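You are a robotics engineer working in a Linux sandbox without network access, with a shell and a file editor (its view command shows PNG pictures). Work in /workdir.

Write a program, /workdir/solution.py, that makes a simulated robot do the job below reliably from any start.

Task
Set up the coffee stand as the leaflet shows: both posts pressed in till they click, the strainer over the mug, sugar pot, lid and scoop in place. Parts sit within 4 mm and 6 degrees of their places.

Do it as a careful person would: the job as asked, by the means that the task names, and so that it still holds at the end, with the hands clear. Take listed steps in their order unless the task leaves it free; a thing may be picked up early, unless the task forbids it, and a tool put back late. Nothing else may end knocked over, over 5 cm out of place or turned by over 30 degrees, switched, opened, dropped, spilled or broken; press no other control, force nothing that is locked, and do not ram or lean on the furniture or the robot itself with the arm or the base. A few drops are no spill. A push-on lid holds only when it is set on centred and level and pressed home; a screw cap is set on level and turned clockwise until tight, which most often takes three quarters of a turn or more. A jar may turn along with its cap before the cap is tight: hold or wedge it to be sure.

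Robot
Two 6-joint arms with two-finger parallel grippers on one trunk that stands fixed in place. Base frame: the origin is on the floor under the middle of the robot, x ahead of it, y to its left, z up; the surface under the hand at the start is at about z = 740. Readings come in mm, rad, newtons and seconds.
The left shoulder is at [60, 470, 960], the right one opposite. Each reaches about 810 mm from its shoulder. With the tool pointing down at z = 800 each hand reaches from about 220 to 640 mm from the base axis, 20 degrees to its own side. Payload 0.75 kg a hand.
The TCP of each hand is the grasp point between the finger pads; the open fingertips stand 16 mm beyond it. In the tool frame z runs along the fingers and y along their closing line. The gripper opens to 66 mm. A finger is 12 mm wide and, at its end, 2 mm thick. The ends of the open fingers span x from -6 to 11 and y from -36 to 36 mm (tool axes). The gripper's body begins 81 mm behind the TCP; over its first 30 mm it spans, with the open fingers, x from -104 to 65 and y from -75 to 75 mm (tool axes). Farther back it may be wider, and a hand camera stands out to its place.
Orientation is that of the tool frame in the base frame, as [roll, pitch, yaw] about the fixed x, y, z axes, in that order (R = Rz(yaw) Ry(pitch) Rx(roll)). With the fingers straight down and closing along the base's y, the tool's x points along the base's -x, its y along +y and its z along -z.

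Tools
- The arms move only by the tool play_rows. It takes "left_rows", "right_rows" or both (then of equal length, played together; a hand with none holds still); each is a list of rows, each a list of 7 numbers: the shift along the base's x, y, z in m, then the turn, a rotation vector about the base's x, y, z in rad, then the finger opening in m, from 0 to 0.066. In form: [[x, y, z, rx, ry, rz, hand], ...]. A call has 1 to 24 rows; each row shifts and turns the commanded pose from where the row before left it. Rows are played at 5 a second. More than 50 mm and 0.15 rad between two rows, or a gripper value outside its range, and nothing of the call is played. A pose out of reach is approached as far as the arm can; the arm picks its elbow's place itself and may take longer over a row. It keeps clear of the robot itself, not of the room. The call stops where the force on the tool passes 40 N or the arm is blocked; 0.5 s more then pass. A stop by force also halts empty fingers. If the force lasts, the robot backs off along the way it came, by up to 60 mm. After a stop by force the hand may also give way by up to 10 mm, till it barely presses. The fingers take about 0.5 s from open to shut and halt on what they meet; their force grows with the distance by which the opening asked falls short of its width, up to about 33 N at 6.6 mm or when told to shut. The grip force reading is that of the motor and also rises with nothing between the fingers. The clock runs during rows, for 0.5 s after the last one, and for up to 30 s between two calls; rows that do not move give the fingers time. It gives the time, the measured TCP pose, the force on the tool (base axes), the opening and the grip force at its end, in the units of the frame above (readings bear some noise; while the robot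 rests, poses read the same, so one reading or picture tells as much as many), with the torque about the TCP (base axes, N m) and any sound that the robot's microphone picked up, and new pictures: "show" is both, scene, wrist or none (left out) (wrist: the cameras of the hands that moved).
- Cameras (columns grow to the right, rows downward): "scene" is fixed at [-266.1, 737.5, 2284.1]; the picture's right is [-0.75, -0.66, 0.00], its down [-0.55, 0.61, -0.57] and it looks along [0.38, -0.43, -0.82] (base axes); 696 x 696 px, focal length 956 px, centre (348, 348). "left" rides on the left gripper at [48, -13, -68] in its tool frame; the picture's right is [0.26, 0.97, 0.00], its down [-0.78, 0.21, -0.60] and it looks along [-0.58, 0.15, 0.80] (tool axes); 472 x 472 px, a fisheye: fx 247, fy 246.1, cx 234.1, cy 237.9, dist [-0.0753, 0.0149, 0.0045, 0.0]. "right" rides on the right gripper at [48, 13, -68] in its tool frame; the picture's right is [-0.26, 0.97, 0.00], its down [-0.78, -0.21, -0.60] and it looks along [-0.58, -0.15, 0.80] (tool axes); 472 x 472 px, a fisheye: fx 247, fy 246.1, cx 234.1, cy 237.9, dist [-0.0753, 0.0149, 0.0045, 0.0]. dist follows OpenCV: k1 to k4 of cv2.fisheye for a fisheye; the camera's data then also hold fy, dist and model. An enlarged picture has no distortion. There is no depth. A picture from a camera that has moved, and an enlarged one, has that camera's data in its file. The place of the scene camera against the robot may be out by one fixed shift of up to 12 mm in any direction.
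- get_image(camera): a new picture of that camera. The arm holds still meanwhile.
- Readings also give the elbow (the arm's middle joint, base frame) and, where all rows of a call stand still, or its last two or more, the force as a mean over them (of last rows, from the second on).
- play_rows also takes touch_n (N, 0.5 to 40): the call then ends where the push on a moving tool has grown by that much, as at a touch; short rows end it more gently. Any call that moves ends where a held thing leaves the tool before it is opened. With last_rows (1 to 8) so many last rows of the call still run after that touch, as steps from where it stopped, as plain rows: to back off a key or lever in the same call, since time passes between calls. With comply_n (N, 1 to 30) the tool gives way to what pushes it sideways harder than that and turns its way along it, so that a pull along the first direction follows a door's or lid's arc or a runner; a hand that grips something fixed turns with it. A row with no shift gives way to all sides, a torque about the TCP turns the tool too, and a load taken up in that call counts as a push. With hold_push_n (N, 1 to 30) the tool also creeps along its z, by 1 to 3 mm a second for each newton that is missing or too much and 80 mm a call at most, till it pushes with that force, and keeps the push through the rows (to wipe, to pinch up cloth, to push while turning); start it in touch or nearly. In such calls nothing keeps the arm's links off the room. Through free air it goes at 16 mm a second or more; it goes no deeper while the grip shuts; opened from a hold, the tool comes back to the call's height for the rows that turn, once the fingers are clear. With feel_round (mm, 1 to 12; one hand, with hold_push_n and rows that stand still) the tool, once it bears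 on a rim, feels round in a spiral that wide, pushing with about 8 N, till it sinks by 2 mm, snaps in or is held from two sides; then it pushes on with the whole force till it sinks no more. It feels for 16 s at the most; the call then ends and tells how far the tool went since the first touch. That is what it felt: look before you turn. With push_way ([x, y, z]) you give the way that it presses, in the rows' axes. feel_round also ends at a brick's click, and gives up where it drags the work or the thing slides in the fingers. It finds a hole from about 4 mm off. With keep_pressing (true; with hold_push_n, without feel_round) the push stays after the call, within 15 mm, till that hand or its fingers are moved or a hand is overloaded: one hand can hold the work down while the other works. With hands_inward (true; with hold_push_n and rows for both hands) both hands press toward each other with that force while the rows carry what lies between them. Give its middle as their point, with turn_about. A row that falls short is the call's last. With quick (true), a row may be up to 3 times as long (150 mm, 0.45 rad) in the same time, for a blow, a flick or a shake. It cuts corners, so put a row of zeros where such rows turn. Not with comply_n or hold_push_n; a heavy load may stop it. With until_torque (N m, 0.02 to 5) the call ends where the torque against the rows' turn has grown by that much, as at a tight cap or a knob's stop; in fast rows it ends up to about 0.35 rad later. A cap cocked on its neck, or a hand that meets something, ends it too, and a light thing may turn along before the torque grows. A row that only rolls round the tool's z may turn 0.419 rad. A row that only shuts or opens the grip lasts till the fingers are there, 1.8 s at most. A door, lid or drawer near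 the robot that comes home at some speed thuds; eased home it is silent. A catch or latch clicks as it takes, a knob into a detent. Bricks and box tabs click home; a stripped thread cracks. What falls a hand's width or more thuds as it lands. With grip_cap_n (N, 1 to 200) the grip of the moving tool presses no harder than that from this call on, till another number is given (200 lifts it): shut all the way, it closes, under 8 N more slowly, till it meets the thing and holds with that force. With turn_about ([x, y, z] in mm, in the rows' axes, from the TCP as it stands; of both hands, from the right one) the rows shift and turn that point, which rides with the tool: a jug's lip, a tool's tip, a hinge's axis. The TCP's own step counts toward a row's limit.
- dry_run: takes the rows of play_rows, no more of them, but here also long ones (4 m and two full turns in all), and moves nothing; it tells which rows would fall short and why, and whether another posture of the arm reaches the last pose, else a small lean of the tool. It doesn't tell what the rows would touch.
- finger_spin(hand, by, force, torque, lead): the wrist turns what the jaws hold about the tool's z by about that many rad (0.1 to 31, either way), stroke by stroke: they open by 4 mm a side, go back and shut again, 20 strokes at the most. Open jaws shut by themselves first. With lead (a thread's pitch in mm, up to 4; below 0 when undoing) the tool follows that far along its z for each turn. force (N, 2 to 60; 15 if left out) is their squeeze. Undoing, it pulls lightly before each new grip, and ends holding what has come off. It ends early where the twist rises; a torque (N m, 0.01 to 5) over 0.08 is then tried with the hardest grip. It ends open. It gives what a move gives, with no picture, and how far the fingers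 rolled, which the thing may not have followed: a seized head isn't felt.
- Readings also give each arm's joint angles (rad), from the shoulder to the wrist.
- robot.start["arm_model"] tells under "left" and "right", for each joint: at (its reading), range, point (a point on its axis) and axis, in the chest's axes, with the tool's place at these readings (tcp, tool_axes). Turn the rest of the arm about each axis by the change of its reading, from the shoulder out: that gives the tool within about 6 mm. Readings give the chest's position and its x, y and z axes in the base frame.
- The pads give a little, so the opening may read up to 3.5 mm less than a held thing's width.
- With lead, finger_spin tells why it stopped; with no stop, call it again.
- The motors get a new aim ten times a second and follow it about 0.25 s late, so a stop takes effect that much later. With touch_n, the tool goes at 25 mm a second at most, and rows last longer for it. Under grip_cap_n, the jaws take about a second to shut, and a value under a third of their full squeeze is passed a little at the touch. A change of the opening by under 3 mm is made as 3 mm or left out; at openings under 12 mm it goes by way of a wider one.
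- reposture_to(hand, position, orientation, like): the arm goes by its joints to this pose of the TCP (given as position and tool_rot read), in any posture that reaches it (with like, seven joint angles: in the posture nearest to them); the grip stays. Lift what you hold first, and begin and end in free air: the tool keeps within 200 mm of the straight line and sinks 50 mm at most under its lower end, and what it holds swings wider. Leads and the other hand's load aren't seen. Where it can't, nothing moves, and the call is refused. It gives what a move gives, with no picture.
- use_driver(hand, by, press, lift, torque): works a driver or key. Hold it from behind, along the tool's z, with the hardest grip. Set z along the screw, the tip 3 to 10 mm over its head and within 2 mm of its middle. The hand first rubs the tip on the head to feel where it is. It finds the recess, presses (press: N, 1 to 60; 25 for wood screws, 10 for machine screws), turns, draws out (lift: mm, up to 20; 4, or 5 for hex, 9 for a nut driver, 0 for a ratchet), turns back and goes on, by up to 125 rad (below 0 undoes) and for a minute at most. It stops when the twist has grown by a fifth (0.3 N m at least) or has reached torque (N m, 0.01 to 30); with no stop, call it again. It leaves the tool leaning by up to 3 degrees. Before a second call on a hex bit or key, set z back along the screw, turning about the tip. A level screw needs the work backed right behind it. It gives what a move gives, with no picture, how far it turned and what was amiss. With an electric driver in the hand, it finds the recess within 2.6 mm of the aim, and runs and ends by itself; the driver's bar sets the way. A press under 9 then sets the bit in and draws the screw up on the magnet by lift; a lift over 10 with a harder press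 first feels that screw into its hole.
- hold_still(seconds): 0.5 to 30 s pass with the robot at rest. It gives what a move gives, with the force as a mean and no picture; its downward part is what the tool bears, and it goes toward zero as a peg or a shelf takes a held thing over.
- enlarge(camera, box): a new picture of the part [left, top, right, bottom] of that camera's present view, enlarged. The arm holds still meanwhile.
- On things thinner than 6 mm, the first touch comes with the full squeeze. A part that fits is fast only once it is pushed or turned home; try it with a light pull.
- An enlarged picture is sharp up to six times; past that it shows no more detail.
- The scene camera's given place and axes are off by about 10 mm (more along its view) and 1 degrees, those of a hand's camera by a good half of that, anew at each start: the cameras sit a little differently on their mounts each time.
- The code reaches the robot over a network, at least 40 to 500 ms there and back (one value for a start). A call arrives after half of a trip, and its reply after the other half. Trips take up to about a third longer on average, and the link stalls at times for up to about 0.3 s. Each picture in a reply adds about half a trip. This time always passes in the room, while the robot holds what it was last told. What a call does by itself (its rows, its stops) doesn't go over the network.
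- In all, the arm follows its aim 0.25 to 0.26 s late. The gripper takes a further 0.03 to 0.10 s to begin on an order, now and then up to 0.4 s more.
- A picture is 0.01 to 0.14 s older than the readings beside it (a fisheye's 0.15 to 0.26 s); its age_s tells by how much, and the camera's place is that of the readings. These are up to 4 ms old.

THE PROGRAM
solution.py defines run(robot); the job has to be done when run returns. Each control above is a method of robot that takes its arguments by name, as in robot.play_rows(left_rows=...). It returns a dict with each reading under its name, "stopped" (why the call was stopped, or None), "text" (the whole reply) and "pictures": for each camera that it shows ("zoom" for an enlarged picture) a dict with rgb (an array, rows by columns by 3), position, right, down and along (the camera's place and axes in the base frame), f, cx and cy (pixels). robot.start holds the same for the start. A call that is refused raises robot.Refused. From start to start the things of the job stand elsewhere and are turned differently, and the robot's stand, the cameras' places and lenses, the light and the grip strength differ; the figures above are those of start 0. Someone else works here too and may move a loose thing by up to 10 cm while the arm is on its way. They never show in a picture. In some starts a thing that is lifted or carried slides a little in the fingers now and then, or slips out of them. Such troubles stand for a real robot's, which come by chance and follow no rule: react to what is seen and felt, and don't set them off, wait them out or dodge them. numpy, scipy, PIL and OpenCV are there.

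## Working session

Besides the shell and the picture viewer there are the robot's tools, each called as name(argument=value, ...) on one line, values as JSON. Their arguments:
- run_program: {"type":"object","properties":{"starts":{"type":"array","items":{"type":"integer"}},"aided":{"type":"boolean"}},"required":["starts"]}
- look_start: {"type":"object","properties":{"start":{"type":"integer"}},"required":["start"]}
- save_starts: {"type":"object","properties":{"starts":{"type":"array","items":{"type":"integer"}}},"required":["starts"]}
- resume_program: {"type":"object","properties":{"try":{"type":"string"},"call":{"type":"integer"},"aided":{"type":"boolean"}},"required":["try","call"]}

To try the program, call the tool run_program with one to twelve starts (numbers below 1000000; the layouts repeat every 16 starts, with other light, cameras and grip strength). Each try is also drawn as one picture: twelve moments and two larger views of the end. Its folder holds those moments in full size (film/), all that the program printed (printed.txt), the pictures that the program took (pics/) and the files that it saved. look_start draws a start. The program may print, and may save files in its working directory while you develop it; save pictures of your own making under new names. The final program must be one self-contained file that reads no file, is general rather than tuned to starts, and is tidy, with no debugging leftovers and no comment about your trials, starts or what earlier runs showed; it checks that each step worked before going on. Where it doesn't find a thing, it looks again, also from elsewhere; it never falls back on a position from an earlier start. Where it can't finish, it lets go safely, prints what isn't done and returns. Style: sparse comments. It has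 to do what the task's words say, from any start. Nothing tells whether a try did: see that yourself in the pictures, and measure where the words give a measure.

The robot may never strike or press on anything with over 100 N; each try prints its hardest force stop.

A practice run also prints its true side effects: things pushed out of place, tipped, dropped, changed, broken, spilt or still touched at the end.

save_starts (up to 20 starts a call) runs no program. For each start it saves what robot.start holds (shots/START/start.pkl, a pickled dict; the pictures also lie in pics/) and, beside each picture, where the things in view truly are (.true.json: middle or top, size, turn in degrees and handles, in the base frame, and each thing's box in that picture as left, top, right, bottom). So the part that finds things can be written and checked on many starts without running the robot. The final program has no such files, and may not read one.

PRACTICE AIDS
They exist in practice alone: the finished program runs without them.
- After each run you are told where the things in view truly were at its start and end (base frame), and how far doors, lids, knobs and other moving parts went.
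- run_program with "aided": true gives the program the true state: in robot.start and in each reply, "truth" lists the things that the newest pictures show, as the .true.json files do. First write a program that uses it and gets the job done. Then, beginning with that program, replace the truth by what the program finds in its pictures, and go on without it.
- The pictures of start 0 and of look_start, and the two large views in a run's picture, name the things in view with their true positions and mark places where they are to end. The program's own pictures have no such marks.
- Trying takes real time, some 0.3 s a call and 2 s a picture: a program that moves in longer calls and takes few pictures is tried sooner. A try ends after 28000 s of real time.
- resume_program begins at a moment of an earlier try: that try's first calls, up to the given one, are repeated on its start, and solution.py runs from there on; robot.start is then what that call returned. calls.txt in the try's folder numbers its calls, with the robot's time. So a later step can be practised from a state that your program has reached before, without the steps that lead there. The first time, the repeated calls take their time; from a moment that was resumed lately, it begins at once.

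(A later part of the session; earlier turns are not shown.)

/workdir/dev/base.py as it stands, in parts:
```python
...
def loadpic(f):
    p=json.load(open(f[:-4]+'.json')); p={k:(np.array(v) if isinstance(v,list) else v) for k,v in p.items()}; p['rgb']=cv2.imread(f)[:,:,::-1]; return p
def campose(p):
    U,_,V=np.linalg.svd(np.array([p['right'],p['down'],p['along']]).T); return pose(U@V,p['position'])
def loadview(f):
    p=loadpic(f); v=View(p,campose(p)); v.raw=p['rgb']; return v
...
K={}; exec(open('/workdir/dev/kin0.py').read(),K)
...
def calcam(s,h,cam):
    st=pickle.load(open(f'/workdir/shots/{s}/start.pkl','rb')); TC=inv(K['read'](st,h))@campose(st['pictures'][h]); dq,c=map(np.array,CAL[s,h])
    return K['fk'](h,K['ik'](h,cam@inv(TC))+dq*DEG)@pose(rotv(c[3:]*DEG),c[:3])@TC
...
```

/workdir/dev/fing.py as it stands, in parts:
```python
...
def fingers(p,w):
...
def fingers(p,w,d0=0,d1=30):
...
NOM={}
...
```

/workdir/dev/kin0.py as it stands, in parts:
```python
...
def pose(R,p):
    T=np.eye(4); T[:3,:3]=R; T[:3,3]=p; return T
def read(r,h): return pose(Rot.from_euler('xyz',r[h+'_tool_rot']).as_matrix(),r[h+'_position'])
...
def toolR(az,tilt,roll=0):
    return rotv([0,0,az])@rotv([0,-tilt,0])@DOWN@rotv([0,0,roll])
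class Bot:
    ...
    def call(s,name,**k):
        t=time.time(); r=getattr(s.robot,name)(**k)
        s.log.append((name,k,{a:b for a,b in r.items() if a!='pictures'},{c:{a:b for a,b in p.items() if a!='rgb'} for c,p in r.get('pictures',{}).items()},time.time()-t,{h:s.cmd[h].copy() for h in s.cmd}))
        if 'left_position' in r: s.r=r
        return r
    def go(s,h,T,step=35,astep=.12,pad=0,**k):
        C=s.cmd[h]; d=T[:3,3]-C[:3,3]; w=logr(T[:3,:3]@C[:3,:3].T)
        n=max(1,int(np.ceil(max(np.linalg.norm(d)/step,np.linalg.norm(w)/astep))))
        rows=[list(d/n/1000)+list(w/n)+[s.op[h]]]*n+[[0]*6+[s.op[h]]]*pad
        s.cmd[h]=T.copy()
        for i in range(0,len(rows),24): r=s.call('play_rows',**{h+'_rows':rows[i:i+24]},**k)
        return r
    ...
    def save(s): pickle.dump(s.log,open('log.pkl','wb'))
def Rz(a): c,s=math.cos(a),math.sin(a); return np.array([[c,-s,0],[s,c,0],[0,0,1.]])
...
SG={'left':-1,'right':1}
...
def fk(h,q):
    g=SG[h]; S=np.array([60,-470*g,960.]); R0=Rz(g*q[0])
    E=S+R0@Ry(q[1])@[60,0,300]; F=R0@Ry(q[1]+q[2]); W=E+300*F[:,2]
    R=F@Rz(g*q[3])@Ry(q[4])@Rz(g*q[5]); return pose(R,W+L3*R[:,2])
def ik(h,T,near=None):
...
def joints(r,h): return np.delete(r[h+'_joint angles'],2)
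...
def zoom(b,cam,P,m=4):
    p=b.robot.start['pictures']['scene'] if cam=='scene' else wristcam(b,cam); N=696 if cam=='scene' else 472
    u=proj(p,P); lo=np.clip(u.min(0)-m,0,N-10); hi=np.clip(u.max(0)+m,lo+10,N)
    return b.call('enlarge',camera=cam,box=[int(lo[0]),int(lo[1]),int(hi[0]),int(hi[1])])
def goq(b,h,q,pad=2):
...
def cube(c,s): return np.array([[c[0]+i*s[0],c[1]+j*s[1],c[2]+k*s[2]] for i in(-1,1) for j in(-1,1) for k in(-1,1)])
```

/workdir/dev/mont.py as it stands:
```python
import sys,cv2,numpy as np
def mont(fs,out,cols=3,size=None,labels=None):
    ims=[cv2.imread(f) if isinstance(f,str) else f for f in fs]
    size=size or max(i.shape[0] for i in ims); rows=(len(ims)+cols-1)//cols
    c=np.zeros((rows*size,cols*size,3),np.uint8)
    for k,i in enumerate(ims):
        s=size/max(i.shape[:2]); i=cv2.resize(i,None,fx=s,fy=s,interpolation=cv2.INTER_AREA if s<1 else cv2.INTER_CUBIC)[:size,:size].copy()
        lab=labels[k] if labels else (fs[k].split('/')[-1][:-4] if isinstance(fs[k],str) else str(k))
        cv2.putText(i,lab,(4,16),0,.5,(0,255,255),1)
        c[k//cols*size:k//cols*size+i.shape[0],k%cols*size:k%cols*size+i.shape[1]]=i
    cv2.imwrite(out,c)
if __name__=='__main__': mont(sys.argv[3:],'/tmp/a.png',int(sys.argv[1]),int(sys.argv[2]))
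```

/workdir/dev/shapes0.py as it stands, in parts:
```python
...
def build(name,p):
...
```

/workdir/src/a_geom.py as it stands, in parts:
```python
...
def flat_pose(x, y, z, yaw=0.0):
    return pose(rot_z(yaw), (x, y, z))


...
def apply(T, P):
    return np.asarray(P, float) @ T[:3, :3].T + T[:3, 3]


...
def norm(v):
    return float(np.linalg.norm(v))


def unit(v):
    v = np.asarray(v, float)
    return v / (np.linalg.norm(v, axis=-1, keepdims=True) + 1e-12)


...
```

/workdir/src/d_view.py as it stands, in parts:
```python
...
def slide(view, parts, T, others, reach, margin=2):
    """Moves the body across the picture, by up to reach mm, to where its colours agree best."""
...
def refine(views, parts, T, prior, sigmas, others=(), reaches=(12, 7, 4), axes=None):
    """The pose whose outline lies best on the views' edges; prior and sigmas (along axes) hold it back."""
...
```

```bash
cd /workdir && cat > /tmp/k.py <<'E'
exec(open('/workdir/dev/base.py').read())
def grav(q):
    a=q[1]; b=q[1]+q[2]; T=K['fk']('right',np.r_[0,q[1:]]); z=T[:3,2]
    return np.array([np.sin(a+.197),np.sin(b),z[0]])
for run in ('004_start9','004_start4','004_start15','005_start9','005_start4'):
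  L=pickle.load(open(f'runs/{run}/log.pkl','rb'))
  for h in ('left','right'):
    A=[];Q=[];S=[];prev=None
    for i,(name,k,r,p,dt,cmd) in enumerate(L):
        if name!='play_rows' or h+'_rows' not in k: continue
        q=K['joints'](r,h); qc=K['ik'](h,cmd[h])
        if qc is None or np.abs(qc-q).max()>.1: continue
        if prev is not None and np.abs(q-prev).max()>.05: A.append(qc-q);Q.append(q);S.append(np.where(np.abs(q-prev)>.03,np.sign(q-prev),0))
        prev=q
    A,Q,S=map(np.array,(A,Q,S)); G=np.array([grav(q) for q in Q])
    o=[]
    for j in range(6):
        m=S[:,j]!=0
        X_=np.c_[np.ones(len(A)),S[:,j]]
        if j==1: X_=np.c_[X_,G@[.5,.35,.15]-.4,S[:,j]*(G@[.5,.35,.15]-.4)]
        if j==2: X_=np.c_[X_,G@[0,.7,.3]-.8,S[:,j]*(G@[0,.7,.3]-.8)]
        if j==4:
            w=np.array([(K['jac'](h,q)[2,4]/200) for q in Q]); X_=np.c_[X_,w,S[:,j]*abs(w)]
        c=np.linalg.lstsq(X_[m],A[m,j]*1000,rcond=None)[0]; o.append(f'{np.round(c,1)} r{np.std(X_[m]@c-A[m,j]*1000):.1f}')
    print(run[4:],h[0],len(A),*o)
print([l for l in L if l[0]=='play_rows'][3][2]['text'])
E
python3 /tmp/k.py
```

```text
start9 l 17 [1.5 2.2] r4.3 [  2.5  20.4 -52.4   8.4] r8.5 [  0.   13.6 -89.6 -24.4] r10.9 [-0.1 14. ] r19.3 [-14.2   0.7  19.6  45.4] r11.4 [-2.5 -2.3] r18.9
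start9 r 10 [-1.1  1.2] r3.2 [  2.4  23.7 -72.5 -15.9] r5.3 [ 17.8   9.4 255.3 184.3] r11.8 [6.1 3.1] r9.3 [-7.3 -9.3  6.1 62.1] r8.7 [-5.2  3. ] r9.6
start4 l 16 [0.5 1.9] r3.5 [  13.9   45.6 -133.3  -87.6] r10.2 [   8.3   22.1 -374.2  403.9] r17.3 [1.4 7.2] r13.5 [-30.    2.   28.8  -9.3] r15.3 [-1.1  8.8] r15.7
start4 r 18 [4.  1.8] r10.4 [  5.6  36.  -58.9 -54.5] r5.1 [   9.1    6.1  124.9 -247.8] r10.9 [-5.8  6.7] r22.4 [-12.5  12.3  35.6 -14.5] r19.6 [ 1.8 -2.4] r18.9
start15 l 17 [0.4 2.3] r3.7 [-11.6  13.3 -39.7  12.5] r10.0 [ 35.6  -9.8  73.3 -63.1] r12.7 [ 0.4 10.2] r11.7 [-29.9  -5.3  45.1   9.8] r9.3 [-3.2  6. ] r13.6
start15 r 18 [2.1 3.9] r3.9 [   8.    28.3 -108.3  -38.7] r9.3 [  11.1    5.7 -127.5   32.2] r19.3 [-5.4 12.2] r21.9 [-16.4  -1.4  39.6  -2.8] r11.6 [-2.5  1.9] r34.9
start9 l 16 [0.7 3.3] r1.6 [-14.1  12.9 -43.2  15.7] r2.4 [-3.2  5.6 -3.6 14. ] r4.7 [1.2 7.6] r8.6 [-1.6  2.8  7.3  0.7] r3.9 [0.2 4.9] r8.1
start9 r 18 [0.1 3.7] r2.0 [-14.6  15.6 -26.2  13.2] r2.5 [-10.6   7.7 -14.5   1.6] r4.3 [-1.4  6.2] r4.5 [-0.2  1.1  4.6  3.1] r2.5 [1.8 5.3] r3.5
start4 l 15 [0.3 2.2] r1.9 [-11.3  17.7 -55.8   6.5] r5.6 [  4.3  -3.9  81.6 -85. ] r4.8 [-1.4  6.9] r3.1 [  0.4   6.6  10.9 -17.3] r3.0 [1.  2.5] r3.1
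start4 r 21 [0.8 2.8] r1.9 [-17.   15.6 -38.9  17.9] r3.0 [ 1.7  7.4  9.7 -0.9] r3.4 [-0.8  7.1] r5.1 [-2.7  2.9 13.9 -0.4] r2.5 [3.7 5.9] r5.3
clock: 18.9
left_position: [171.9, 188.2, 956.6]
left_tool_rot: [-2.873, 0.428, -2.217]
left_contact_force: [0.5, -3.4, 1.2]
left_mean force: [0.48, -3.03, 1.32]
left_wrist_torque: [0.12, 0.05, 0.04]
left_opening: 65.9
left_gripper_force: 0.0
left_joint angles: [1.503, -0.051, 0.0, 2.073, -0.501, 1.299, 2.548]
left_elbow: [62.9, 426.0, 1262.8]
right_position: [320.5, -495.5, 1138.1]
right_tool_rot: [-3.142, -0.021, 3.04]
right_contact_force: [3.4, 0.0, 1.6]
right_mean force: [3.11, -0.13, 1.21]
right_wrist_torque: [-0.01, -0.04, 0.04]
right_opening: 65.9
right_gripper_force: 0.1
right_joint angles: [-0.098, -0.278, 0.0, 1.602, 0.0, 1.84, 0.002]
right_elbow: [35.0, -468.2, 1265.1]
left joints allow a turn about the tool's z of: [5.585, -0.524]
chest position: [-0.0, -0.1, 960.1]
chest axes: [[1.0, 0.0, 0.0], [0.0, 1.0, 0.0], [0.0, 0.0, 1.0]]
```

```bash
cd /workdir && cat > dev/e4.py <<'E'
def lagm(q):
    z=fk('right',np.r_[0,q[1:]])[:3,2]; G=.5*math.sin(q[1]+.197)+.35*math.sin(q[1]+q[2])+.15*z[0]
    return np.array([0,-35*G,-5,0,0,0])/1000,np.array([3,9+15*G,7,5,4,3.5])/1000
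def run(robot):
    b=Bot(robot); D=[]
    def repo(h,q):
        T=fk(h,q); b.call('reposture_to',hand=h,position=list(T[:3,3]),orientation=list(Rot.from_matrix(T[:3,:3]).as_euler('xyz')),like=[q[0],q[1],0,*q[2:]]); b.cmd[h]=T
    park=np.array([-.1,-.3,1.6,0,1.84,0])
    for h in SG: repo(h,park)
    rng=np.random.default_rng(1)
    c=np.array([488,-18,752]); B=(cube([0,0,0],[125,62,14])@Rz(np.radians(-13)).T)+c
    for h in SG:
        g=SG[h]; S=np.array([60,-470*g,960]); b.call('get_image',camera=h)
        for p,lean,pic in (((330,-g*130,900),0,0),((430,-g*50,890),.45,1)):
            az=math.atan2(p[1]-S[1],p[0]-S[0]); T=pose(toolR(az,lean),p)
            q=ik(h,pose(T[:3,:3],T[:3,3]+[0,0,70])); goq(b,h,q)
            q=ik(h,T); m,d=lagm(q); way=np.sign(q-joints(b.r,h)); aim=q+m+way*d; goq(b,h,aim,pad=4); corr=np.zeros((2,6))
            b.call('get_image',camera=h)
            for n in range(14):
                goal=ik(h,pose(T[:3,:3],T[:3,3]+rng.normal(0,2.5,3)))
                for it in range(3):
                    q=joints(b.r,h); e=goal-q; go=np.abs(e)>.0004; s=(e>0).astype(int); m,d=lagm(goal)
                    aim=np.where(go,goal+m+np.sign(e)*d*.85+corr[s,range(6)],aim)
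                    goq(b,h,aim,pad=[0,2][n%2]); q1=joints(b.r,h); r=(goal-q1)*go
                    corr[s,range(6)]+=r*.8; corr[1-s,range(6)]+=r*.2
                    D.append((h,lean,n,it,q,goal,aim,q1))
                if pic:
                    b.call('hold_still',seconds=.6); zoom(b,h,B,10)
            goq(b,h,ik(h,pose(T[:3,:3],T[:3,3]+[0,0,100])))
        b.op[h]=0
        for p,lean in (((330,-g*130,765),0),((360,-g*120,765),.5)):
            az=math.atan2(p[1]-S[1],p[0]-S[0]); T=pose(toolR(az,lean),p)
            goq(b,h,ik(h,pose(T[:3,:3],T[:3,3]+[0,0,120]))); b.go(h,pose(T[:3,:3],T[:3,3]+[0,0,30]))
            for k in list(range(16))+[12,9,6,3,0]:
                U=pose(T[:3,:3],T[:3,3]+[0,0,14-4*k]); r=b.go(h,U,pad=2); D.append((h,'press',lean,ik(h,U),joints(r,h),r[h+'_position'],r[h+'_contact_force'],r[h+'_wrist_torque'],r['stopped']))
                if r['stopped']: print(r['text'][:300]); break
            b.go(h,pose(T[:3,:3],T[:3,3]+[0,0,130]))
        b.op[h]=.066
        repo(h,park)
    b.save(); pickle.dump(D,open('D.pkl','wb'))
E
cat dev/kin0.py dev/e4.py > solution.py; python3 - <<'E'
import pickle,numpy as np
for s in (0,5,9):
    st=pickle.load(open(f'/workdir/shots/{s}/start.pkl','rb')); print(st['chest position'], st['arm_model']['left'] if s==0 else str(st['arm_model']['left'])[:300]); 
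print(st.keys())
E
```

```text
[0.1, -0.2, 960.0] {'at': [1.04999, 0.25272, 0.0, 1.19555, 0.00105, 1.70449, 1.04772], 'range': [[-3.05433, 3.05433], [-1.81514, 1.22173], [0.0, 0.0], [0.03491, 3.10669], [-3.05433, 3.05433], [-1.8326, 2.19911], [-3.05433, 3.05433]], 'point': [[60.0, 470.0, -48.0], [60.0, 470.0, 0.0], [60.0, 470.0, 0.0], [126.0, 354.9, 275.6], [224.8, 182.8, 300.1], [274.2, 96.7, 312.3], [273.5, 97.6, 207.6]], 'axis': [[0.0, 0.0, -1.0], [0.8674, 0.4976, 0.0], [0.0, 0.0, 0.0], [0.8674, 0.4976, 0.0], [-0.4939, 0.8609, -0.1224], [0.8675, 0.4975, -0.0011], [0.0064, -0.009, 0.9999]], 'slides': [False, False, False, False, False, False, False], 'tcp': [273.0, 98.5, 112.6], 'tool_axes': [[-1.0, 0.0016, 0.0057], [0.0016, 1.0, 0.009], [-0.0056, 0.009, -0.9999]]}
[0.1, 0.1, 960.1] {'at': [0.92276, 0.3749, 0.0, 1.19852, 0.0007, 1.58319, 0.91996], 'range': [[-3.05433, 3.05433], [-1.81514, 1.22173], [0.0, 0.0], [0.03491, 3.10669], [-3.05433, 3.05433], [-1.8326, 2.19911], [-3.05433, 3.05433]], 'point': [[60.0, 470.0, -48.0], [60.0, 470.0, 0.0], [60.0, 470.0, 0.0], [159.8, 338.2, 
[0.0, -0.1, 959.9] {'at': [1.07285, 0.42918, 0.0, 0.9533, 0.0014, 1.77203, 1.07058], 'range': [[-3.05433, 3.05433], [-1.81514, 1.22173], [0.0, 0.0], [0.03491, 3.10669], [-3.05433, 3.05433], [-1.8326, 2.19911], [-3.05433, 3.05433]], 'point': [[60.0, 470.0, -48.0], [60.0, 470.0, 0.0], [60.0, 470.0, 0.0], [145.5, 312.8, 
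dict_keys(['stopped', 'text', 'clock', 'left_position', 'left_tool_rot', 'left_contact_force', 'left_wrist_torque', 'left_opening', 'left_gripper_force', 'left_joint angles', 'left_elbow', 'right_position', 'right_tool_rot', 'right_contact_force', 'right_wrist_torque', 'right_opening', 'right_gripper_force', 'right_joint angles', 'right_elbow', 'chest position', 'chest axes', 'pictures', 'arm_model'])
```

run_program(starts=[9,25])

```text
start 9: the program ran to its end; ended at 383 s after 309 calls; force stops 4, the hardest at 46 N; side effects: none; picture: runs/006_start9/film.png
truly, at the start (base frame, mm): stand base middle [488.0, -18.0, 752.0], turned -13.0 degrees; coffee scoop middle [484.0, 97.0, 746.0], turned 79.0 degrees; enamel mug middle [421.0, -295.0, 768.0], turned 114.0 degrees; sugar pot middle [625.0, -423.0, 763.0], turned -148.0 degrees; sugar pot lid middle [276.0, -313.0, 753.0], turned 18.0 degrees; ring yoke middle [336.0, 290.0, 746.0], turned 82.0 degrees; flannel strainer middle [576.0, -278.0, 796.0], turned 19.0 degrees; turned post middle [562.0, 321.0, 827.0], turned -82.0 degrees; turned post middle [570.0, 262.0, 827.0], turned -82.0 degrees; strainer beaker middle [569.0, -255.0, 780.0], turned -51.0 degrees; yoke rest middle [465.0, 200.0, 746.0], turned -90.0 degrees
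truly, at the end (base frame, mm): stand base middle [488.0, -18.0, 752.0], turned -13.0 degrees; coffee scoop middle [484.0, 97.0, 746.0], turned 79.0 degrees; enamel mug middle [421.0, -295.0, 768.0], turned 114.0 degrees; sugar pot middle [625.0, -423.0, 763.0], turned -148.0 degrees; sugar pot lid middle [276.0, -313.0, 753.0], turned 18.0 degrees; ring yoke middle [336.0, 290.0, 746.0], turned 82.0 degrees; flannel strainer middle [576.0, -278.0, 796.0], turned 19.0 degrees; turned post middle [562.0, 321.0, 827.0], turned -82.0 degrees; turned post middle [570.0, 262.0, 827.0], turned -82.0 degrees
clock: 163.3
left_position: [328.6, 130.5, 756.4]
left_tool_rot: [-3.14, -0.009, 2.244]
left_contact_force: [-1.3, 1.0, 0.4]
left_wrist_torque: [-0.16, -0.11, 0.04]
left_opening: 0.0
left_gripper_force: 0.0
left_joint angles: [0.901, 0.621, 0.0, 1.738, 0.003, 0.792, 0.0]
left_elbow: [199.2, 295.1, 1
clock: 189.3
left_position: [360.2, 120.0, 758.3]
left_tool_rot: [-3.142, 0.499, 2.279]
left_contact_force: [-2.6, 2.5, 6.7]
left_mean force: [-18.1, 20.63, 31.0]
left_wrist_torque: [-0.03, -0.01, -0.06]
left_opening: 0.0
left_gripper_force: 0.6
left_joint angles: [0.862, 0.538, 0.0, 2.04, 0.017, 0.
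clock: 352.2
left_position: [317.4, 495.6, 1141.2]
left_tool_rot: [3.139, -0.012, -3.044]
left_contact_force: [0.0, 0.8, 0.1]
left_mean force: [0.72, 0.05, -0.36]
left_wrist_torque: [0.03, 0.01, 0.0]
left_opening: 0.0
left_gripper_force: 0.1
left_joint angles: [-0.098, -0.29, 0.0, 1.604, -0.002, 1.8
clock: 378.2
left_position: [317.4, 495.7, 1141.3]
left_tool_rot: [3.139, -0.012, -3.044]
left_contact_force: [-1.0, -0.1, 0.5]
left_mean force: [0.53, 0.47, 0.8]
left_wrist_torque: [-0.02, -0.03, 0.01]
left_opening: 0.0
left_gripper_force: 0.1
left_joint angles: [-0.098, -0.291, 0.0, 1.604, -0.002,

start 25: the program ran to its end; ended at 347 s after 307 calls; force stops 4, the hardest at 43 N; side effects: none; picture: runs/006_start25/film.png
truly, at the start (base frame, mm): stand base middle [488.0, -18.0, 752.0], turned -13.0 degrees; coffee scoop middle [484.0, 97.0, 746.0], turned 79.0 degrees; enamel mug middle [421.0, -294.0, 768.0], turned 114.0 degrees; sugar pot middle [626.0, -423.0, 763.0], turned -148.0 degrees; sugar pot lid middle [276.0, -313.0, 753.0], turned 18.0 degrees; ring yoke middle [336.0, 291.0, 746.0], turned 82.0 degrees; flannel strainer middle [576.0, -278.0, 796.0], turned 19.0 degrees; turned post middle [562.0, 322.0, 827.0], turned -82.0 degrees; turned post middle [570.0, 262.0, 827.0], turned -82.0 degrees; strainer beaker middle [569.0, -255.0, 780.0], turned -51.0 degrees; yoke rest middle [465.0, 200.0, 746.0], turned -90.0 degrees
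truly, at the end (base frame, mm): stand base middle [488.0, -18.0, 752.0], turned -13.0 degrees; coffee scoop middle [484.0, 97.0, 746.0], turned 79.0 degrees; enamel mug middle [421.0, -294.0, 768.0], turned 114.0 degrees; sugar pot middle [626.0, -423.0, 763.0], turned -148.0 degrees; sugar pot lid middle [276.0, -313.0, 753.0], turned 18.0 degrees; ring yoke middle [336.0, 291.0, 746.0], turned 82.0 degrees; flannel strainer middle [576.0, -278.0, 796.0], turned 19.0 degrees; turned post middle [562.0, 322.0, 827.0], turned -82.0 degrees; turned post middle [570.0, 262.0, 827.0], turned -82.0 degrees
clock: 147.8
left_position: [325.4, 131.0, 756.5]
left_tool_rot: [-3.138, -0.011, 2.244]
left_contact_force: [-1.0, 1.6, 0.5]
left_mean force: [-12.3, 15.34, 33.65]
left_wrist_torque: [-0.09, 0.0, 0.06]
left_opening: 0.0
left_gripper_force: 0.0
left_joint angles: [0.906, 0.618, 0.0, 1.747, 0.003, 0.
clock: 170.7
left_position: [356.8, 121.0, 757.9]
left_tool_rot: [-3.138, 0.503, 2.285]
left_contact_force: [-5.0, 5.6, 11.0]
left_mean force: [-17.43, 19.55, 32.71]
left_wrist_torque: [0.03, 0.0, -0.03]
left_opening: 0.0
left_gripper_force: 0.7
left_joint angles: [0.866, 0.534, 0.0, 2.053, -0.03, 0
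clock: 318.4
left_position: [317.5, 496.1, 1141.4]
left_tool_rot: [-3.14, -0.009, -3.04]
left_contact_force: [0.3, -0.7, 0.1]
left_mean force: [0.27, -0.16, -0.03]
left_wrist_torque: [0.01, 0.01, -0.01]
left_opening: 0.0
left_gripper_force: 0.1
left_joint angles: [-0.103, -0.291, 0.0, 1.604, 0.002, 
clock: 342.9
left_position: [317.4, 496.1, 1141.5]
left_tool_rot: [-3.14, -0.009, -3.04]
left_contact_force: [0.0, -0.9, 0.1]
left_mean force: [0.23, 0.15, 0.03]
left_wrist_torque: [-0.04, 0.02, 0.02]
left_opening: 0.0
left_gripper_force: 0.1
left_joint angles: [-0.103, -0.291, 0.0, 1.604, 0.002, 1.
```

```bash
cd /workdir && cat > /tmp/k.py <<'E'
exec(open('/workdir/dev/base.py').read())
np.set_printoptions(precision=1)
for run in ('006_start9','006_start25'):
  D=pickle.load(open(f'runs/{run}/D.pkl','rb'))
  for h in ('left','right'):
    for lean in (0,.45):
        o=[]
        for it in range(3):
            E=np.array([np.r_[K['fk'](h,d[7])[:3,3]-K['fk'](h,d[5])[:3,3],(d[7]-d[5])*1000] for d in D if d[0]==h and d[1]==lean and d[3]==it and d[2]>1])
            o.append(str(np.sqrt((E**2).mean(0))))
        print(run[4:],h[0],lean,*o)
D=pickle.load(open(f'runs/006_start9/D.pkl','rb'))
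for d in [d for d in D if d[0]=='left' and d[1]==0][6:30]: print(d[2],d[3],'want',(d[5]-d[4])*1000,'got',(d[7]-d[4])*1000,'lag',(d[6]-d[7])*1000)
for d in D:
    if d[1]=='press':
        h=d[0]; q=d[4]; J=K['jac'](h,q); tau=J[:3].T@np.array(d[6])/1000+J[3:].T@np.array(d[7])
        if h=='left': print(d[2],K['fk'](h,d[3])[2,3].round(),np.array(d[5]),np.array(d[6]),((d[3]-q)*1000)[[1,2,4]],tau[[1,2,4]],d[8])
E
python3 /tmp/k.py
```

```text
start9 l 0 [0.7 0.4 1.  1.8 2.3 2.4 2.4 3.3 3.7] [0.7 0.7 0.6 1.9 1.9 2.  3.4 3.1 1.9] [0.6 0.5 0.7 1.4 1.2 1.6 2.  1.5 2.2]
start9 l 0.45 [0.6 0.7 1.1 1.5 2.2 3.5 4.1 2.9 3.8] [0.8 0.6 1.  1.5 1.7 3.3 3.7 2.5 3.5] [0.8 0.7 1.  1.5 1.6 3.6 4.3 5.2 4.3]
start9 r 0 [0.8 0.7 0.7 1.7 2.8 3.5 1.8 3.8 2.9] [0.5 0.5 0.6 1.3 2.7 4.8 1.3 5.9 2.7] [0.8 0.6 0.6 1.7 2.  3.6 1.4 3.8 3.2]
start9 r 0.45 [0.5 0.6 1.  1.  2.5 3.9 1.9 4.8 4.4] [0.3 0.5 0.7 1.1 1.7 2.5 3.5 3.6 5.5] [0.4 0.5 1.  0.8 2.5 4.2 2.9 4.5 4.7]
start25 l 0 [0.8 1.  0.7 2.4 2.5 2.4 3.1 3.2 4.1] [0.6 0.6 1.  1.7 2.2 1.8 2.2 2.  4. ] [0.6 0.9 1.  1.7 2.6 3.1 1.8 2.3 3.6]
start25 l 0.45 [0.8 0.6 1.2 1.9 3.3 2.8 5.3 4.1 7.3] [0.7 0.7 0.8 1.6 1.8 3.6 6.  3.9 5.7] [0.5 1.  1.4 1.5 3.2 4.5 3.4 4.7 4.1]
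start25 r 0 [0.5 1.  1.2 1.6 3.  5.1 2.3 4.7 3.6] [0.8 0.8 0.8 1.9 1.8 2.4 2.  3.3 3.8] [0.7 1.1 1.1 1.6 2.8 2.6 3.1 3.9 3.2]
start25 r 0.45 [0.6 1.  1.4 1.5 2.9 5.1 3.1 4.7 3. ] [0.7 0.7 1.1 1.  1.6 3.5 3.4 4.6 4.1] [1.1 0.9 1.9 1.7 2.7 4.4 4.1 2.4 6. ]
2 0 want [ -1.    7.8 -10.2  -3.    0.    0.3] got [ 0.  9. -9. -1.  1.  0.] lag [ -3.9  -7.5 -10.2  -5.7   0.8  -1. ]
2 1 want [-1.  -1.2 -1.2 -2.  -1.   0.3] got [-2. -2. -2. -9.  0.  2.] lag [ -2.7 -41.4  -9.2   1.7  -6.3  -3. ]
2 2 want [ 1.   0.8  0.8  7.  -1.  -1.7] got [ 0. -2.  2.  7. -3. -4.] lag [ 3.1 -4.3  2.6  1.7 -4.1  0.8]
3 0 want [ -0.8   9.4 -13.2  -0.    7.5   0.6] got [  0.  11. -14.   0.   7.   0.] lag [-3.4 -6.6 -8.8  1.7  3.  -0. ]
3 1 want [-0.8 -1.6  0.8 -0.   0.5  0.6] got [-2. -2.  2.  2.  2.  0.] lag [ -2.1 -41.1   1.7  -0.3   1.4   0.5]
3 2 want [ 1.2  0.4 -1.2 -2.  -1.5  0.6] got [ 2.  0. -5.  0.  0.  2.] lag [  2.2 -41.1  -5.4  -1.6  -6.3  -1.1]
4 0 want [  4.6   0.1  13.5  -2.  -11.1   3.9] got [  2.  -2.  12.   0. -11.  -2.] lag [  4.9 -39.1   4.3  -3.2  -6.    5.1]
4 1 want [ 2.6  2.1  1.5 -2.  -0.1  5.9] got [ 5.  0.  3. -7. -2.  7.] lag [ 1.9 -4.   2.5  2.2 -4.   2.8]
4 2 want [-2.4  2.1 -1.5  5.   1.9 -1.1] got [0. 4. 0. 2. 0. 0.] lag [-4.9 -6.3 -7.6  4.9  3.3  0.2]
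5 0 want [ -9.2   2.5 -10.2   3.    6.2  -7.8] got [-7.  3. -8.  1.  7. -2.] lag [-6.6 -6.5 -9.5  6.2  2.1 -5.4]
5 1 want [-2.2 -0.5 -2.2  2.  -0.8 -5.8] got [-5. -2. -2.  7.  0. -6.] lag [ -3.3 -39.7  -9.3   0.9  -6.6  -4.1]
5 2 want [ 2.8  1.5 -0.2 -5.  -0.8  0.2] got [ 0.  0. -2. -2. -1. -2.] lag [ 4.9 -4.6 -7.3 -1.8 -6.2 -2.1]
6 0 want [10.1 -4.2  8.1 -3.  -0.4  9.5] got [10. -1. 11. -3. -6. 10.] lag [  4.4 -42.8  -0.8  -1.2  -0.2   1.2]
6 1 want [ 0.1 -3.2 -2.9 -0.   5.6 -0.5] got [ 4. -6.  1. -2.  0.  2.] lag [  0.4 -39.3 -13.7   0.8   7.8  -6.8]
6 2 want [-3.9  2.8 -3.9  2.   5.6 -2.5] got [-4.  2. -3.  2.  7. -5.] lag [ -3.2  -4.1 -13.8   1.3   5.3  -3.8]
7 0 want [-7.8 -9.3  6.  -0.   1.9 -5.4] got [ -7. -10.   7.   0.   6.  -9.] lag [ -4.  -38.9  -2.2   1.3   1.5  -0.7]
7 1 want [-0.8  0.7 -1.  -0.  -4.1  3.6] got [  0.   0.   0.   0. -11.   7.] lag [ -4.6  -3.3 -14.8   1.3   0.8  -1.5]
7 2 want [-0.8  0.7 -1.  -0.   6.9 -3.4] got [-3.  1. -4.  2.  5. -3.] lag [ -2.2  -3.7 -11.7  -0.7   5.7  -2.6]
8 0 want [24.7 11.2 -4.5 -2.  -2.2 22. ] got [26. 13. -5.  0.  0. 19.] lag [  3.2  -5.5 -11.7  -3.2  -2.4   2.2]
8 1 want [-1.3 -1.8  0.5 -2.  -2.2  3. ] got [ 0.  0.  0. -5. -1.  5.] lag [ -4.2 -41.2  -1.    0.2  -3.2  -0.4]
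8 2 want [-1.3 -1.8  0.5  3.  -1.2 -2. ] got [ 0. -2.  0.  0. -2.  0.] lag [ -5.3 -40.6  -0.5   4.5  -2.1  -4.3]
9 0 want [-19.2  -3.    2.1   3.    2.5 -19.9] got [-23.  -4.   2.   8.   2. -24.] lag [ -1.2 -39.6  -0.6  -1.1   5.3   0.3]
9 1 want [ 3.8  1.   0.1 -5.   0.5  4.1] got [ 5.  4.  0. -3.  5.  3.] lag [ 2.5 -8.2 -0.6 -2.8  0.7  1.5]
9 2 want [-1.2 -3.   0.1 -2.  -4.5  1.1] got [-1. -2.  0. -2. -5.  2.] lag [ -2.5 -41.4  -0.6  -2.4  -2.6   0.4]
0 779.0 [329.8 131.7 777. ] [ 0.3 -0.1  2.9] [ -9.2   8.6 -12.8] [-1.1 -0.6  0.1] None
0 775.0 [330.1 131.4 773.3] [ 0.2 -0.9  2. ] [ -8.4   7.3 -10.4] [-0.8 -0.6  0.1] None
0 771.0 [330.  131.6 768.8] [ 0.  -0.4  2.6] [ -8.4   7.9 -11.8] [-1.  -0.5  0.1] None
0 767.0 [329.9 131.8 764.8] [ 0.6 -0.9  1.5] [ -8.4   6.3 -10.2] [-0.6 -0.5  0. ] None
0 763.0 [329.7 131.7 760.8] [ 0.7 -1.2  2.7] [-8.3  6.5 -9.6] [-1.2 -0.9 -0.1] None
0 759.0 [329.6 131.8 756.8] [-0.1  0.2  2.7] [-9.1  4.5 -9.8] [-0.9 -0.3  0.2] None
0 755.0 [329.6 131.8 756.6] [-0.8  2.6 15.1] [  0.2   4.3 -16.9] [-5.6 -1.7  0.9] None
0 751.0 [329.7 131.8 756.5] [-4.2  6.5 23.8] [  9.5   4.  -26. ] [-8.2 -1.3  2.1] None
0 747.0 [329.7 131.8 756.5] [-7.7 10.7 31. ] [ 19.    3.5 -32.9] [-10.1  -0.4   3.3] None
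0 743.0 [329.8 131.8 756.5] [-9.2 13.  36. ] [ 30.5   1.9 -41.8] [-11.5  -0.2   4.1] None
0 739.0 [328.6 130.5 756.4] [-1.3  1.   0.4] [ 40.1   1.  -50.6] [-0.   0.4  0.1] stopped in row 2 (left hand): the force on the tool passed its limit at 44 N (the readings are from after the stop); the commanded pose is now the measured one
0.5 779.0 [361.9 117.4 803.3] [ 1.  -0.6  2.5] [ 57.3  15.  -71.7] [-1.1 -0.9 -0.2] None
0.5 775.0 [361.6 117.5 798.4] [ 0.4 -1.5  3.3] [ 56.4  14.7 -70.5] [-1.6 -1.3 -0.4] None
0.5 771.0 [361.5 117.6 794.6] [ 0.3 -0.4  3.2] [ 57.6  12.1 -71.2] [-1.4 -0.9 -0.2] None
0.5 767.0 [361.  118.9 789.7] [-0.4  0.3  2.4] [ 57.9   8.4 -67.7] [-0.8 -0.3  0.1] None
0.5 763.0 [361.  118.8 786.3] [ 1.5 -0.7  3. ] [ 60.2   5.5 -65.2] [-1.4 -1.2 -0.3] None
0.5 759.0 [361.  118.8 782.5] [ 0.2 -0.6  3. ] [ 61.7   4.5 -67.5] [-1.3 -0.8 -0.2] None
0.5 755.0 [360.6 119.5 777.8] [-0.5  0.6  2. ] [ 61.2   1.2 -66.8] [-0.5  0.   0.2] None
0.5 751.0 [360.6 119.3 774.9] [0.2 0.2 2.2] [ 63.7  -0.2 -66.9] [-0.8 -0.3  0. ] None
0.5 747.0 [360.3 119.6 769.9] [ 0.5 -0.1  2.3] [ 63.4  -1.9 -63.9] [-0.9 -0.5 -0. ] None
0.5 743.0 [360.2 119.8 765.9] [-0.8  0.1  2.1] [ 64.1  -3.6 -63.8] [-0.6 -0.1  0.1] None
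0.5 739.0 [359.8 120.3 761.5] [-1.5  0.8  3.9] [ 63.8  -5.6 -64.6] [-1.3 -0.1  0.1] None
0.5 735.0 [359.9 120.3 758.4] [-3.7  2.8  6.2] [ 66.7  -7.8 -66.3] [-1.7  0.6  0.5] None
0.5 731.0 [359.9 120.  758.3] [-8.9 10.7 18.2] [ 78.5 -10.1 -64.2] [-5.   1.9  1.3] None
0.5 727.0 [359.9 119.8 758.2] [-15.   17.2  29.3] [ 89.5 -13.6 -51.8] [-8.2  3.   1.9] None
0.5 723.0 [360.2 120.  758.3] [-2.6  2.5  6.7] [102.4 -16.3 -42.5] [-2.4 -0.2 -0. ] stopped in row 3 (left hand): the force on the tool passed its limit at 46 N (the readings are from after the stop); the commanded pose is now the measured one
```

```bash
cd /workdir && ls runs/006_start9/pics | head -20 | tr '\n' ' '; cat runs/006_start9/pics/010_zoom.json; python3 dev/mont.py 3 500 runs/006_start9/pics/00[1-4]_*.png runs/006_start9/pics/01[89]_*.png
```

```text
000_left.json 000_left.png 000_right.json 000_right.png 000_scene.json 000_scene.png 003_left.json 003_left.png 007_left.json 007_left.png 063_left.json 063_left.png 069_zoom.json 069_zoom.png 075_zoom.json 075_zoom.png 081_zoom.json 081_zoom.png 087_zoom.json 087_zoom.png cat: runs/006_start9/pics/010_zoom.json: No such file or directory
[ WARN:0@0.018] global loadsave.cpp:275 findDecoder imread_('runs/006_start9/pics/01[89]_*.png'): can't open/read file: check file path/integrity
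Traceback (most recent call last):
  File "/workdir/dev/mont.py", line 12, in <module>
    if __name__=='__main__': mont(sys.argv[3:],'/tmp/a.png',int(sys.argv[1]),int(sys.argv[2]))
                             ~~~~^^^^^^^^^^^^^^^^^^^^^^^^^^^^^^^^^^^^^^^^^^^^^^^^^^^^^^^^^^^^^
  File "/workdir/dev/mont.py", line 7, in mont
    s=size/max(i.shape[:2]); i=cv2.resize(i,None,fx=s,fy=s,interpolation=cv2.INTER_AREA if s<1 else cv2.INTER_CUBIC)[:size,:size].copy()
               ^^^^^^^
AttributeError: 'NoneType' object has no attribute 'shape'
```

View /tmp/a.png

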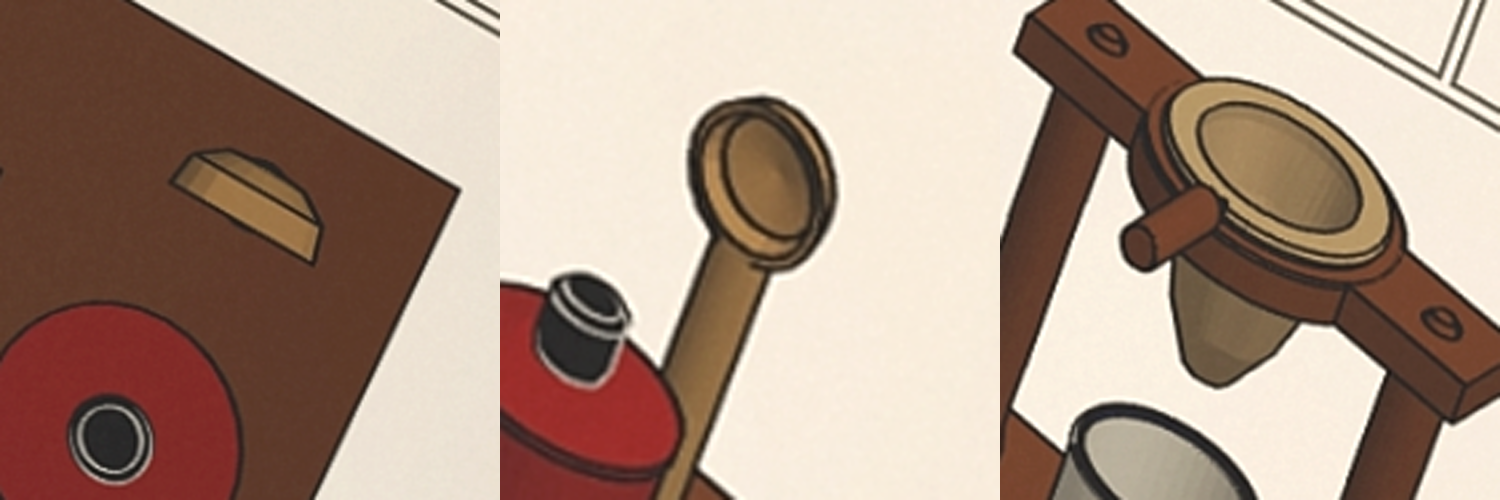

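```bash
cd /workdir && cat runs/006_start9/pics/069_zoom.json; ls runs/006_start9/pics/*right.png; python3 dev/mont.py 3 472 runs/006_start9/pics/0{03,07,63}_left.png $(ls runs/006_start9/pics/*right.png | tail -3)
```

```text
{"position": [371.8, 94.0, 929.5], "right": [0.5712, 0.8136, -0.1087], "down": [0.447, -0.1972, 0.8726], "along": [0.6884, -0.5469, -0.4763], "f": 168.8, "cx": 361.8, "cy": 361.8, "age_s": 0.173}runs/006_start9/pics/000_right.png
runs/006_start9/pics/185_right.png
runs/006_start9/pics/189_right.png
runs/006_start9/pics/240_right.png
```

View /tmp/a.png

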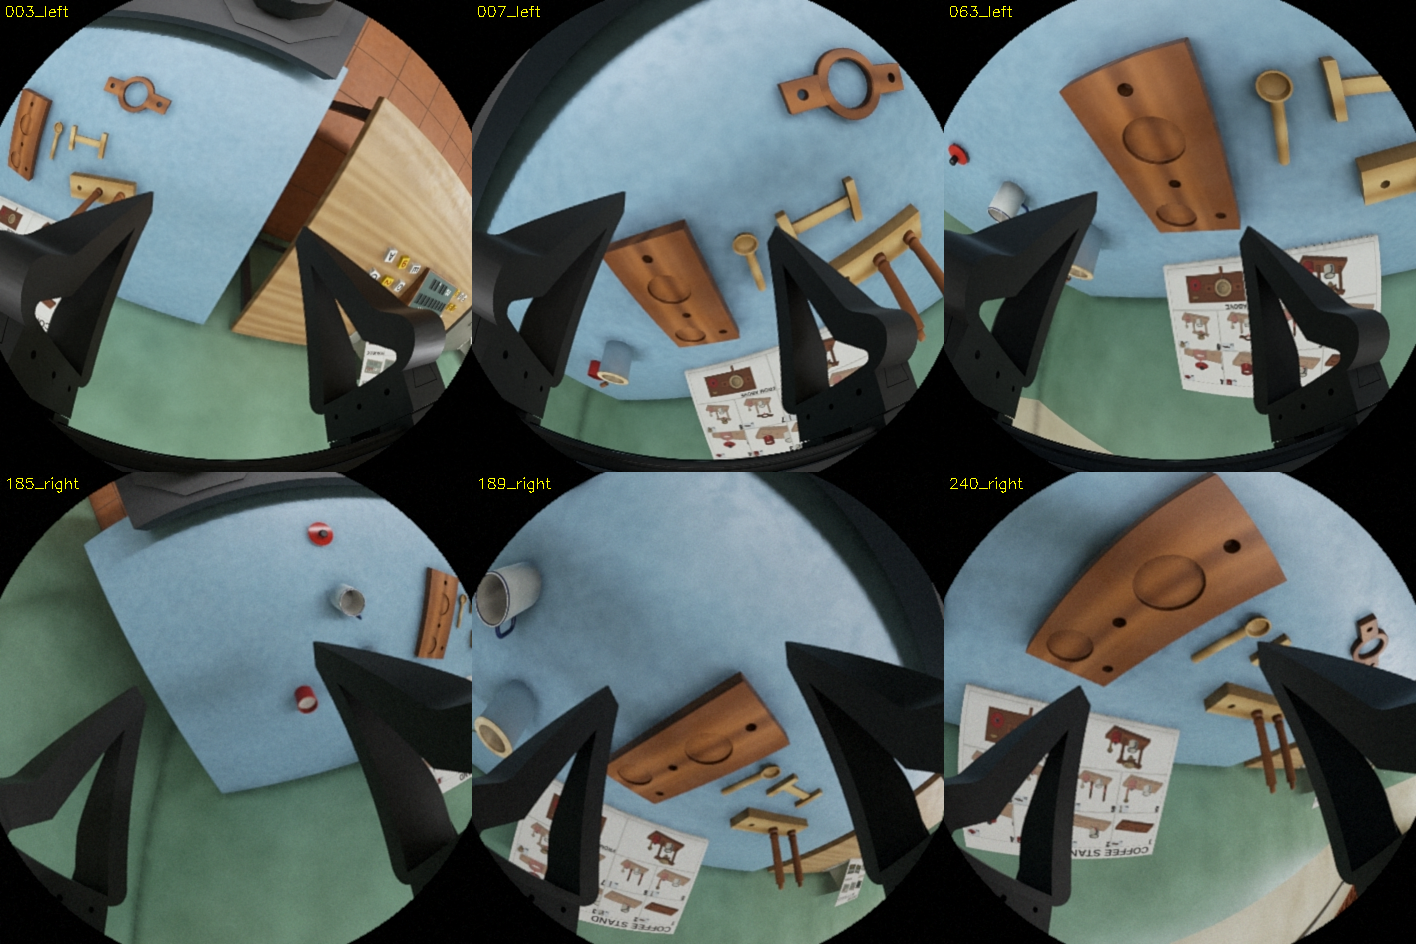

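```bash
cd /workdir && cat > /tmp/k.py <<'E'
exec(open('/workdir/dev/fing.py').read())
np.set_printoptions(precision=1)
parts=build('base',P0['base'])
FP=dict(xa=7.9,xb=-2.2,ka=8.57,kb=13.69,y0=-.14,ki=3.66,t=.96,ko=16.25,zt=16)
for run in ('006_start9','006_start25'):
  fs=sorted(glob.glob(f'runs/{run}/pics/*zoom.png')); D=pickle.load(open(f'runs/{run}/D.pkl','rb'))
  for h,F in (('left',fs[:14]),('right',fs[14:])):
    Tb=flat_pose(488,-18,740,-13*DEG); T=Tb; out=[]; dd=[d for d in D if d[0]==h and d[1]==.45 and d[3]==2]
    for i,f in enumerate(F):
        v=loadview(f); tool=v.T@inv(NOM[h]); oth=[(fingers(FP,66,0,90),tool)]
        if i==0: T,_=slide(v,parts,T,oth,30)
        for k in range(3 if i==0 else 1): R=refine([v],parts,T,T,[10,10,10,.05,.05,.05],oth); T=R.T
        true=Tb@inv(T)@tool; q=K['ik'](h,tool); dq=(K['ik'](h,true)-q)*1000
        out.append(np.r_[apply(inv(true)@tool,[0,0,140])-[0,0,140],dq,R.quality,(dd[i][6]-q)*1000])
    out=np.array(out); print(run,h,'std',out[:,:9].std(0),'q',out[:,9].mean().round(2),'corr',np.round([np.corrcoef(out[:,3+j],out[:,10+j])[0,1] for j in range(6)],2).tolist())
    if h=='left': print(out[:8]-np.r_[out.mean(0)[:10],np.zeros(6)])
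E
python3 /tmp/k.py
```

```text
006_start9 left std [0.1 0.1 0.1 0.4 0.4 0.5 1.  0.5 1.2] q 0.97 corr [-0.11, 0.26, 0.67, 0.02, 0.48, -0.31]
[[ -0.    0.1  -0.1   0.1   0.1   0.2  -0.3  -0.2   0.5  -0.   -3.4 -41.8  -0.   -1.9  -0.5   0.6]
 [ -0.   -0.1  -0.1  -0.5   0.2  -0.2   1.    0.   -1.4   0.    1.1 -46.4   3.3   2.4 -11.7   2.8]
 [ -0.1  -0.1   0.2   0.4  -0.4   0.1  -1.5   0.8   1.6   0.    2.9 -45.8  -0.9  -3.1  -1.7  -0.4]
 [ -0.1  -0.2   0.1  -0.3  -0.3   0.5   0.7  -0.4   0.    0.   -0.5  -9.1  -0.4  -6.   -0.8   4.2]
 [  0.    0.1  -0.1   0.1  -0.1   0.2  -0.5  -0.3   0.4   0.   -1.9 -47.7   3.5   0.5 -11.4  -4.1]
 [  0.   -0.   -0.2  -0.8   0.6  -0.1   2.   -0.4  -2.8  -0.    1.1  -8.7  -7.3   0.1  -4.9   1.9]
 [  0.1  -0.   -0.1   0.2   0.6  -0.7  -0.3   0.1   0.5   0.   -5.1  -6.6 -10.9   7.4  -0.6  -9.2]
 [  0.   -0.    0.1   0.1   0.1  -0.5  -0.    0.5   0.2   0.   -3.9  -6.8 -11.5   0.5  -2.1  -0.6]]
006_start9 right std [0.1 0.2 0.2 0.4 0.4 0.8 0.8 1.  0.9] q 0.89 corr [0.13, 0.11, -0.07, 0.38, 0.05, 0.27]
006_start25 left std [0.1 0.2 0.3 1.1 0.7 2.7 2.6 3.7 4. ] q 0.93 corr [-0.04, 0.04, -0.5, -0.19, -0.46, -0.16]
[[  0.1  -0.1   0.   -1.3   0.7  -2.    2.9   2.1  -3.8   0.   -6.7 -39.3  -7.    3.3  -1.9  -7.3]
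 [ -0.    0.   -0.    0.2  -1.    2.4  -0.2  -2.7   0.5   0.   -5.5 -44.3  -0.7   3.7  -3.9  -1.4]
 [  0.1  -0.1   0.1   0.2  -0.6   1.3  -0.7  -1.4   1.   -0.    0.5 -43.6 -10.2  -1.1   5.4  -1.5]
 [ -0.2   0.1  -0.2   0.8  -0.5   2.2  -1.1  -2.4   1.9   0.   -3.8 -45.2  -0.8   0.3  -2.2  -2.9]
 [ -0.2  -0.1   0.8  -3.4   1.1  -6.7   8.1  10.5 -12.4  -0.   -0.3 -49.9   9.2  -0.9 -10.6   1.6]
 [  0.2   0.1   0.   -0.1   0.9  -2.4   0.4   2.3  -0.6  -0.    0.6  -9.5  -5.1  -0.5  -8.3  -0.3]
 [  0.   -0.3   0.   -0.   -0.9   2.2  -0.5  -2.5   0.7   0.   -4.3 -43.2  -1.7   2.9  -2.   -4.4]
 [ -0.1   0.2  -0.    1.2  -0.9   2.2  -2.6  -2.6   3.8   0.   -6.2  -6.9 -13.1   9.3  -5.3 -10.6]]
006_start25 right std [0.1 0.1 0.1 0.3 0.6 1.3 0.7 1.4 0.7] q 0.89 corr [0.32, 0.74, 0.37, -0.24, 0.09, -0.43]
```

```bash
cd /workdir && cat > /tmp/k.py <<'E'
exec(open('/workdir/dev/base.py').read())
np.set_printoptions(precision=0)
def ray(n,h,uv):
    p=loadpic(f'runs/006_start9/pics/{n}_{h}.png'); T=calcam(9,h,campose(p))
    x=cv2.fisheye.undistortPoints(np.array([[uv]],float),np.array([[p['f'],0,p['cx']],[0,p['fy'],p['cy']],[0,0,1]]),np.array(p['dist']))[0,0]
    return T[:3,3],T[:3,:3]@unit(np.r_[x,1])
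def plane(r,z): return r[0]+r[1]*(z-r[0][2])/r[1][2]
def tri(*R):
    A=sum(np.eye(3)-np.outer(d,d) for o,d in R); b=sum((np.eye(3)-np.outer(d,d))@o for o,d in R); p=np.linalg.solve(A,b); return p,[round(norm(np.cross(p-o,d))) for o,d in R]
print('bottom right',tri(ray('063','left',(219,265)),ray('240','right',(21,213)),ray('007','left',(213,369))),plane(ray('063','left',(219,265)),740))
print('bottom left',tri(ray('063','left',(434,236)),ray('240','right',(235,258)),ray('189','right',(236,367))),plane(ray('240','right',(235,258)),740))
print('top left',tri(ray('240','right',(208,384)),ray('189','right',(206,462))))
print('top right',tri(ray('063','left',(239,388)),ray('240','right',(17,358))))
for z in (740,780,800,833):
    print(z,'plat',[plane(ray(*a),z)[0].round() for a in [('003','left',(335,78)),('003','left',(150,22)),('185','right',(134,57)),('185','right',(320,15)),('007','left',(130,42)),('007','left',(30,160)),('189','right',(380,90)),('189','right',(440,150))]])
print('corner',[plane(ray(*a),740) for a in [('003','left',(203,325)),('003','left',(347,70)),('185','right',(222,321)),('185','right',(85,74))]])
E
python3 /tmp/k.py; python3 dev/mont.py 4 400 shots/{1,2,3,5,7,8,10,13}/pics/000_scene.png
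```

```text
bottom right (array([ 746., -206.,  736.]), [5, 9, 5]) [ 730. -196.  740.]
bottom left (array([751., 233., 735.]), [3, 1, 2]) [743. 225. 740.]
top left (array([ 779.,  164., 1000.]), [6, 6])
top right (array([ 920., -215.,  993.]), [12, 12])
740 plat [np.float64(151.0), np.float64(177.0), np.float64(161.0), np.float64(180.0), np.float64(173.0), np.float64(167.0), np.float64(196.0), np.float64(159.0)]
780 plat [np.float64(161.0), np.float64(185.0), np.float64(171.0), np.float64(189.0), np.float64(192.0), np.float64(187.0), np.float64(214.0), np.float64(183.0)]
800 plat [np.float64(166.0), np.float64(189.0), np.float64(176.0), np.float64(193.0), np.float64(201.0), np.float64(197.0), np.float64(223.0), np.float64(196.0)]
833 plat [np.float64(174.0), np.float64(196.0), np.float64(185.0), np.float64(201.0), np.float64(217.0), np.float64(213.0), np.float64(238.0), np.float64(216.0)]
corner [array([968., 650., 740.]), array([118., 645., 740.]), array([ 972., -747.,  740.]), array([ 131., -750.,  740.])]
```

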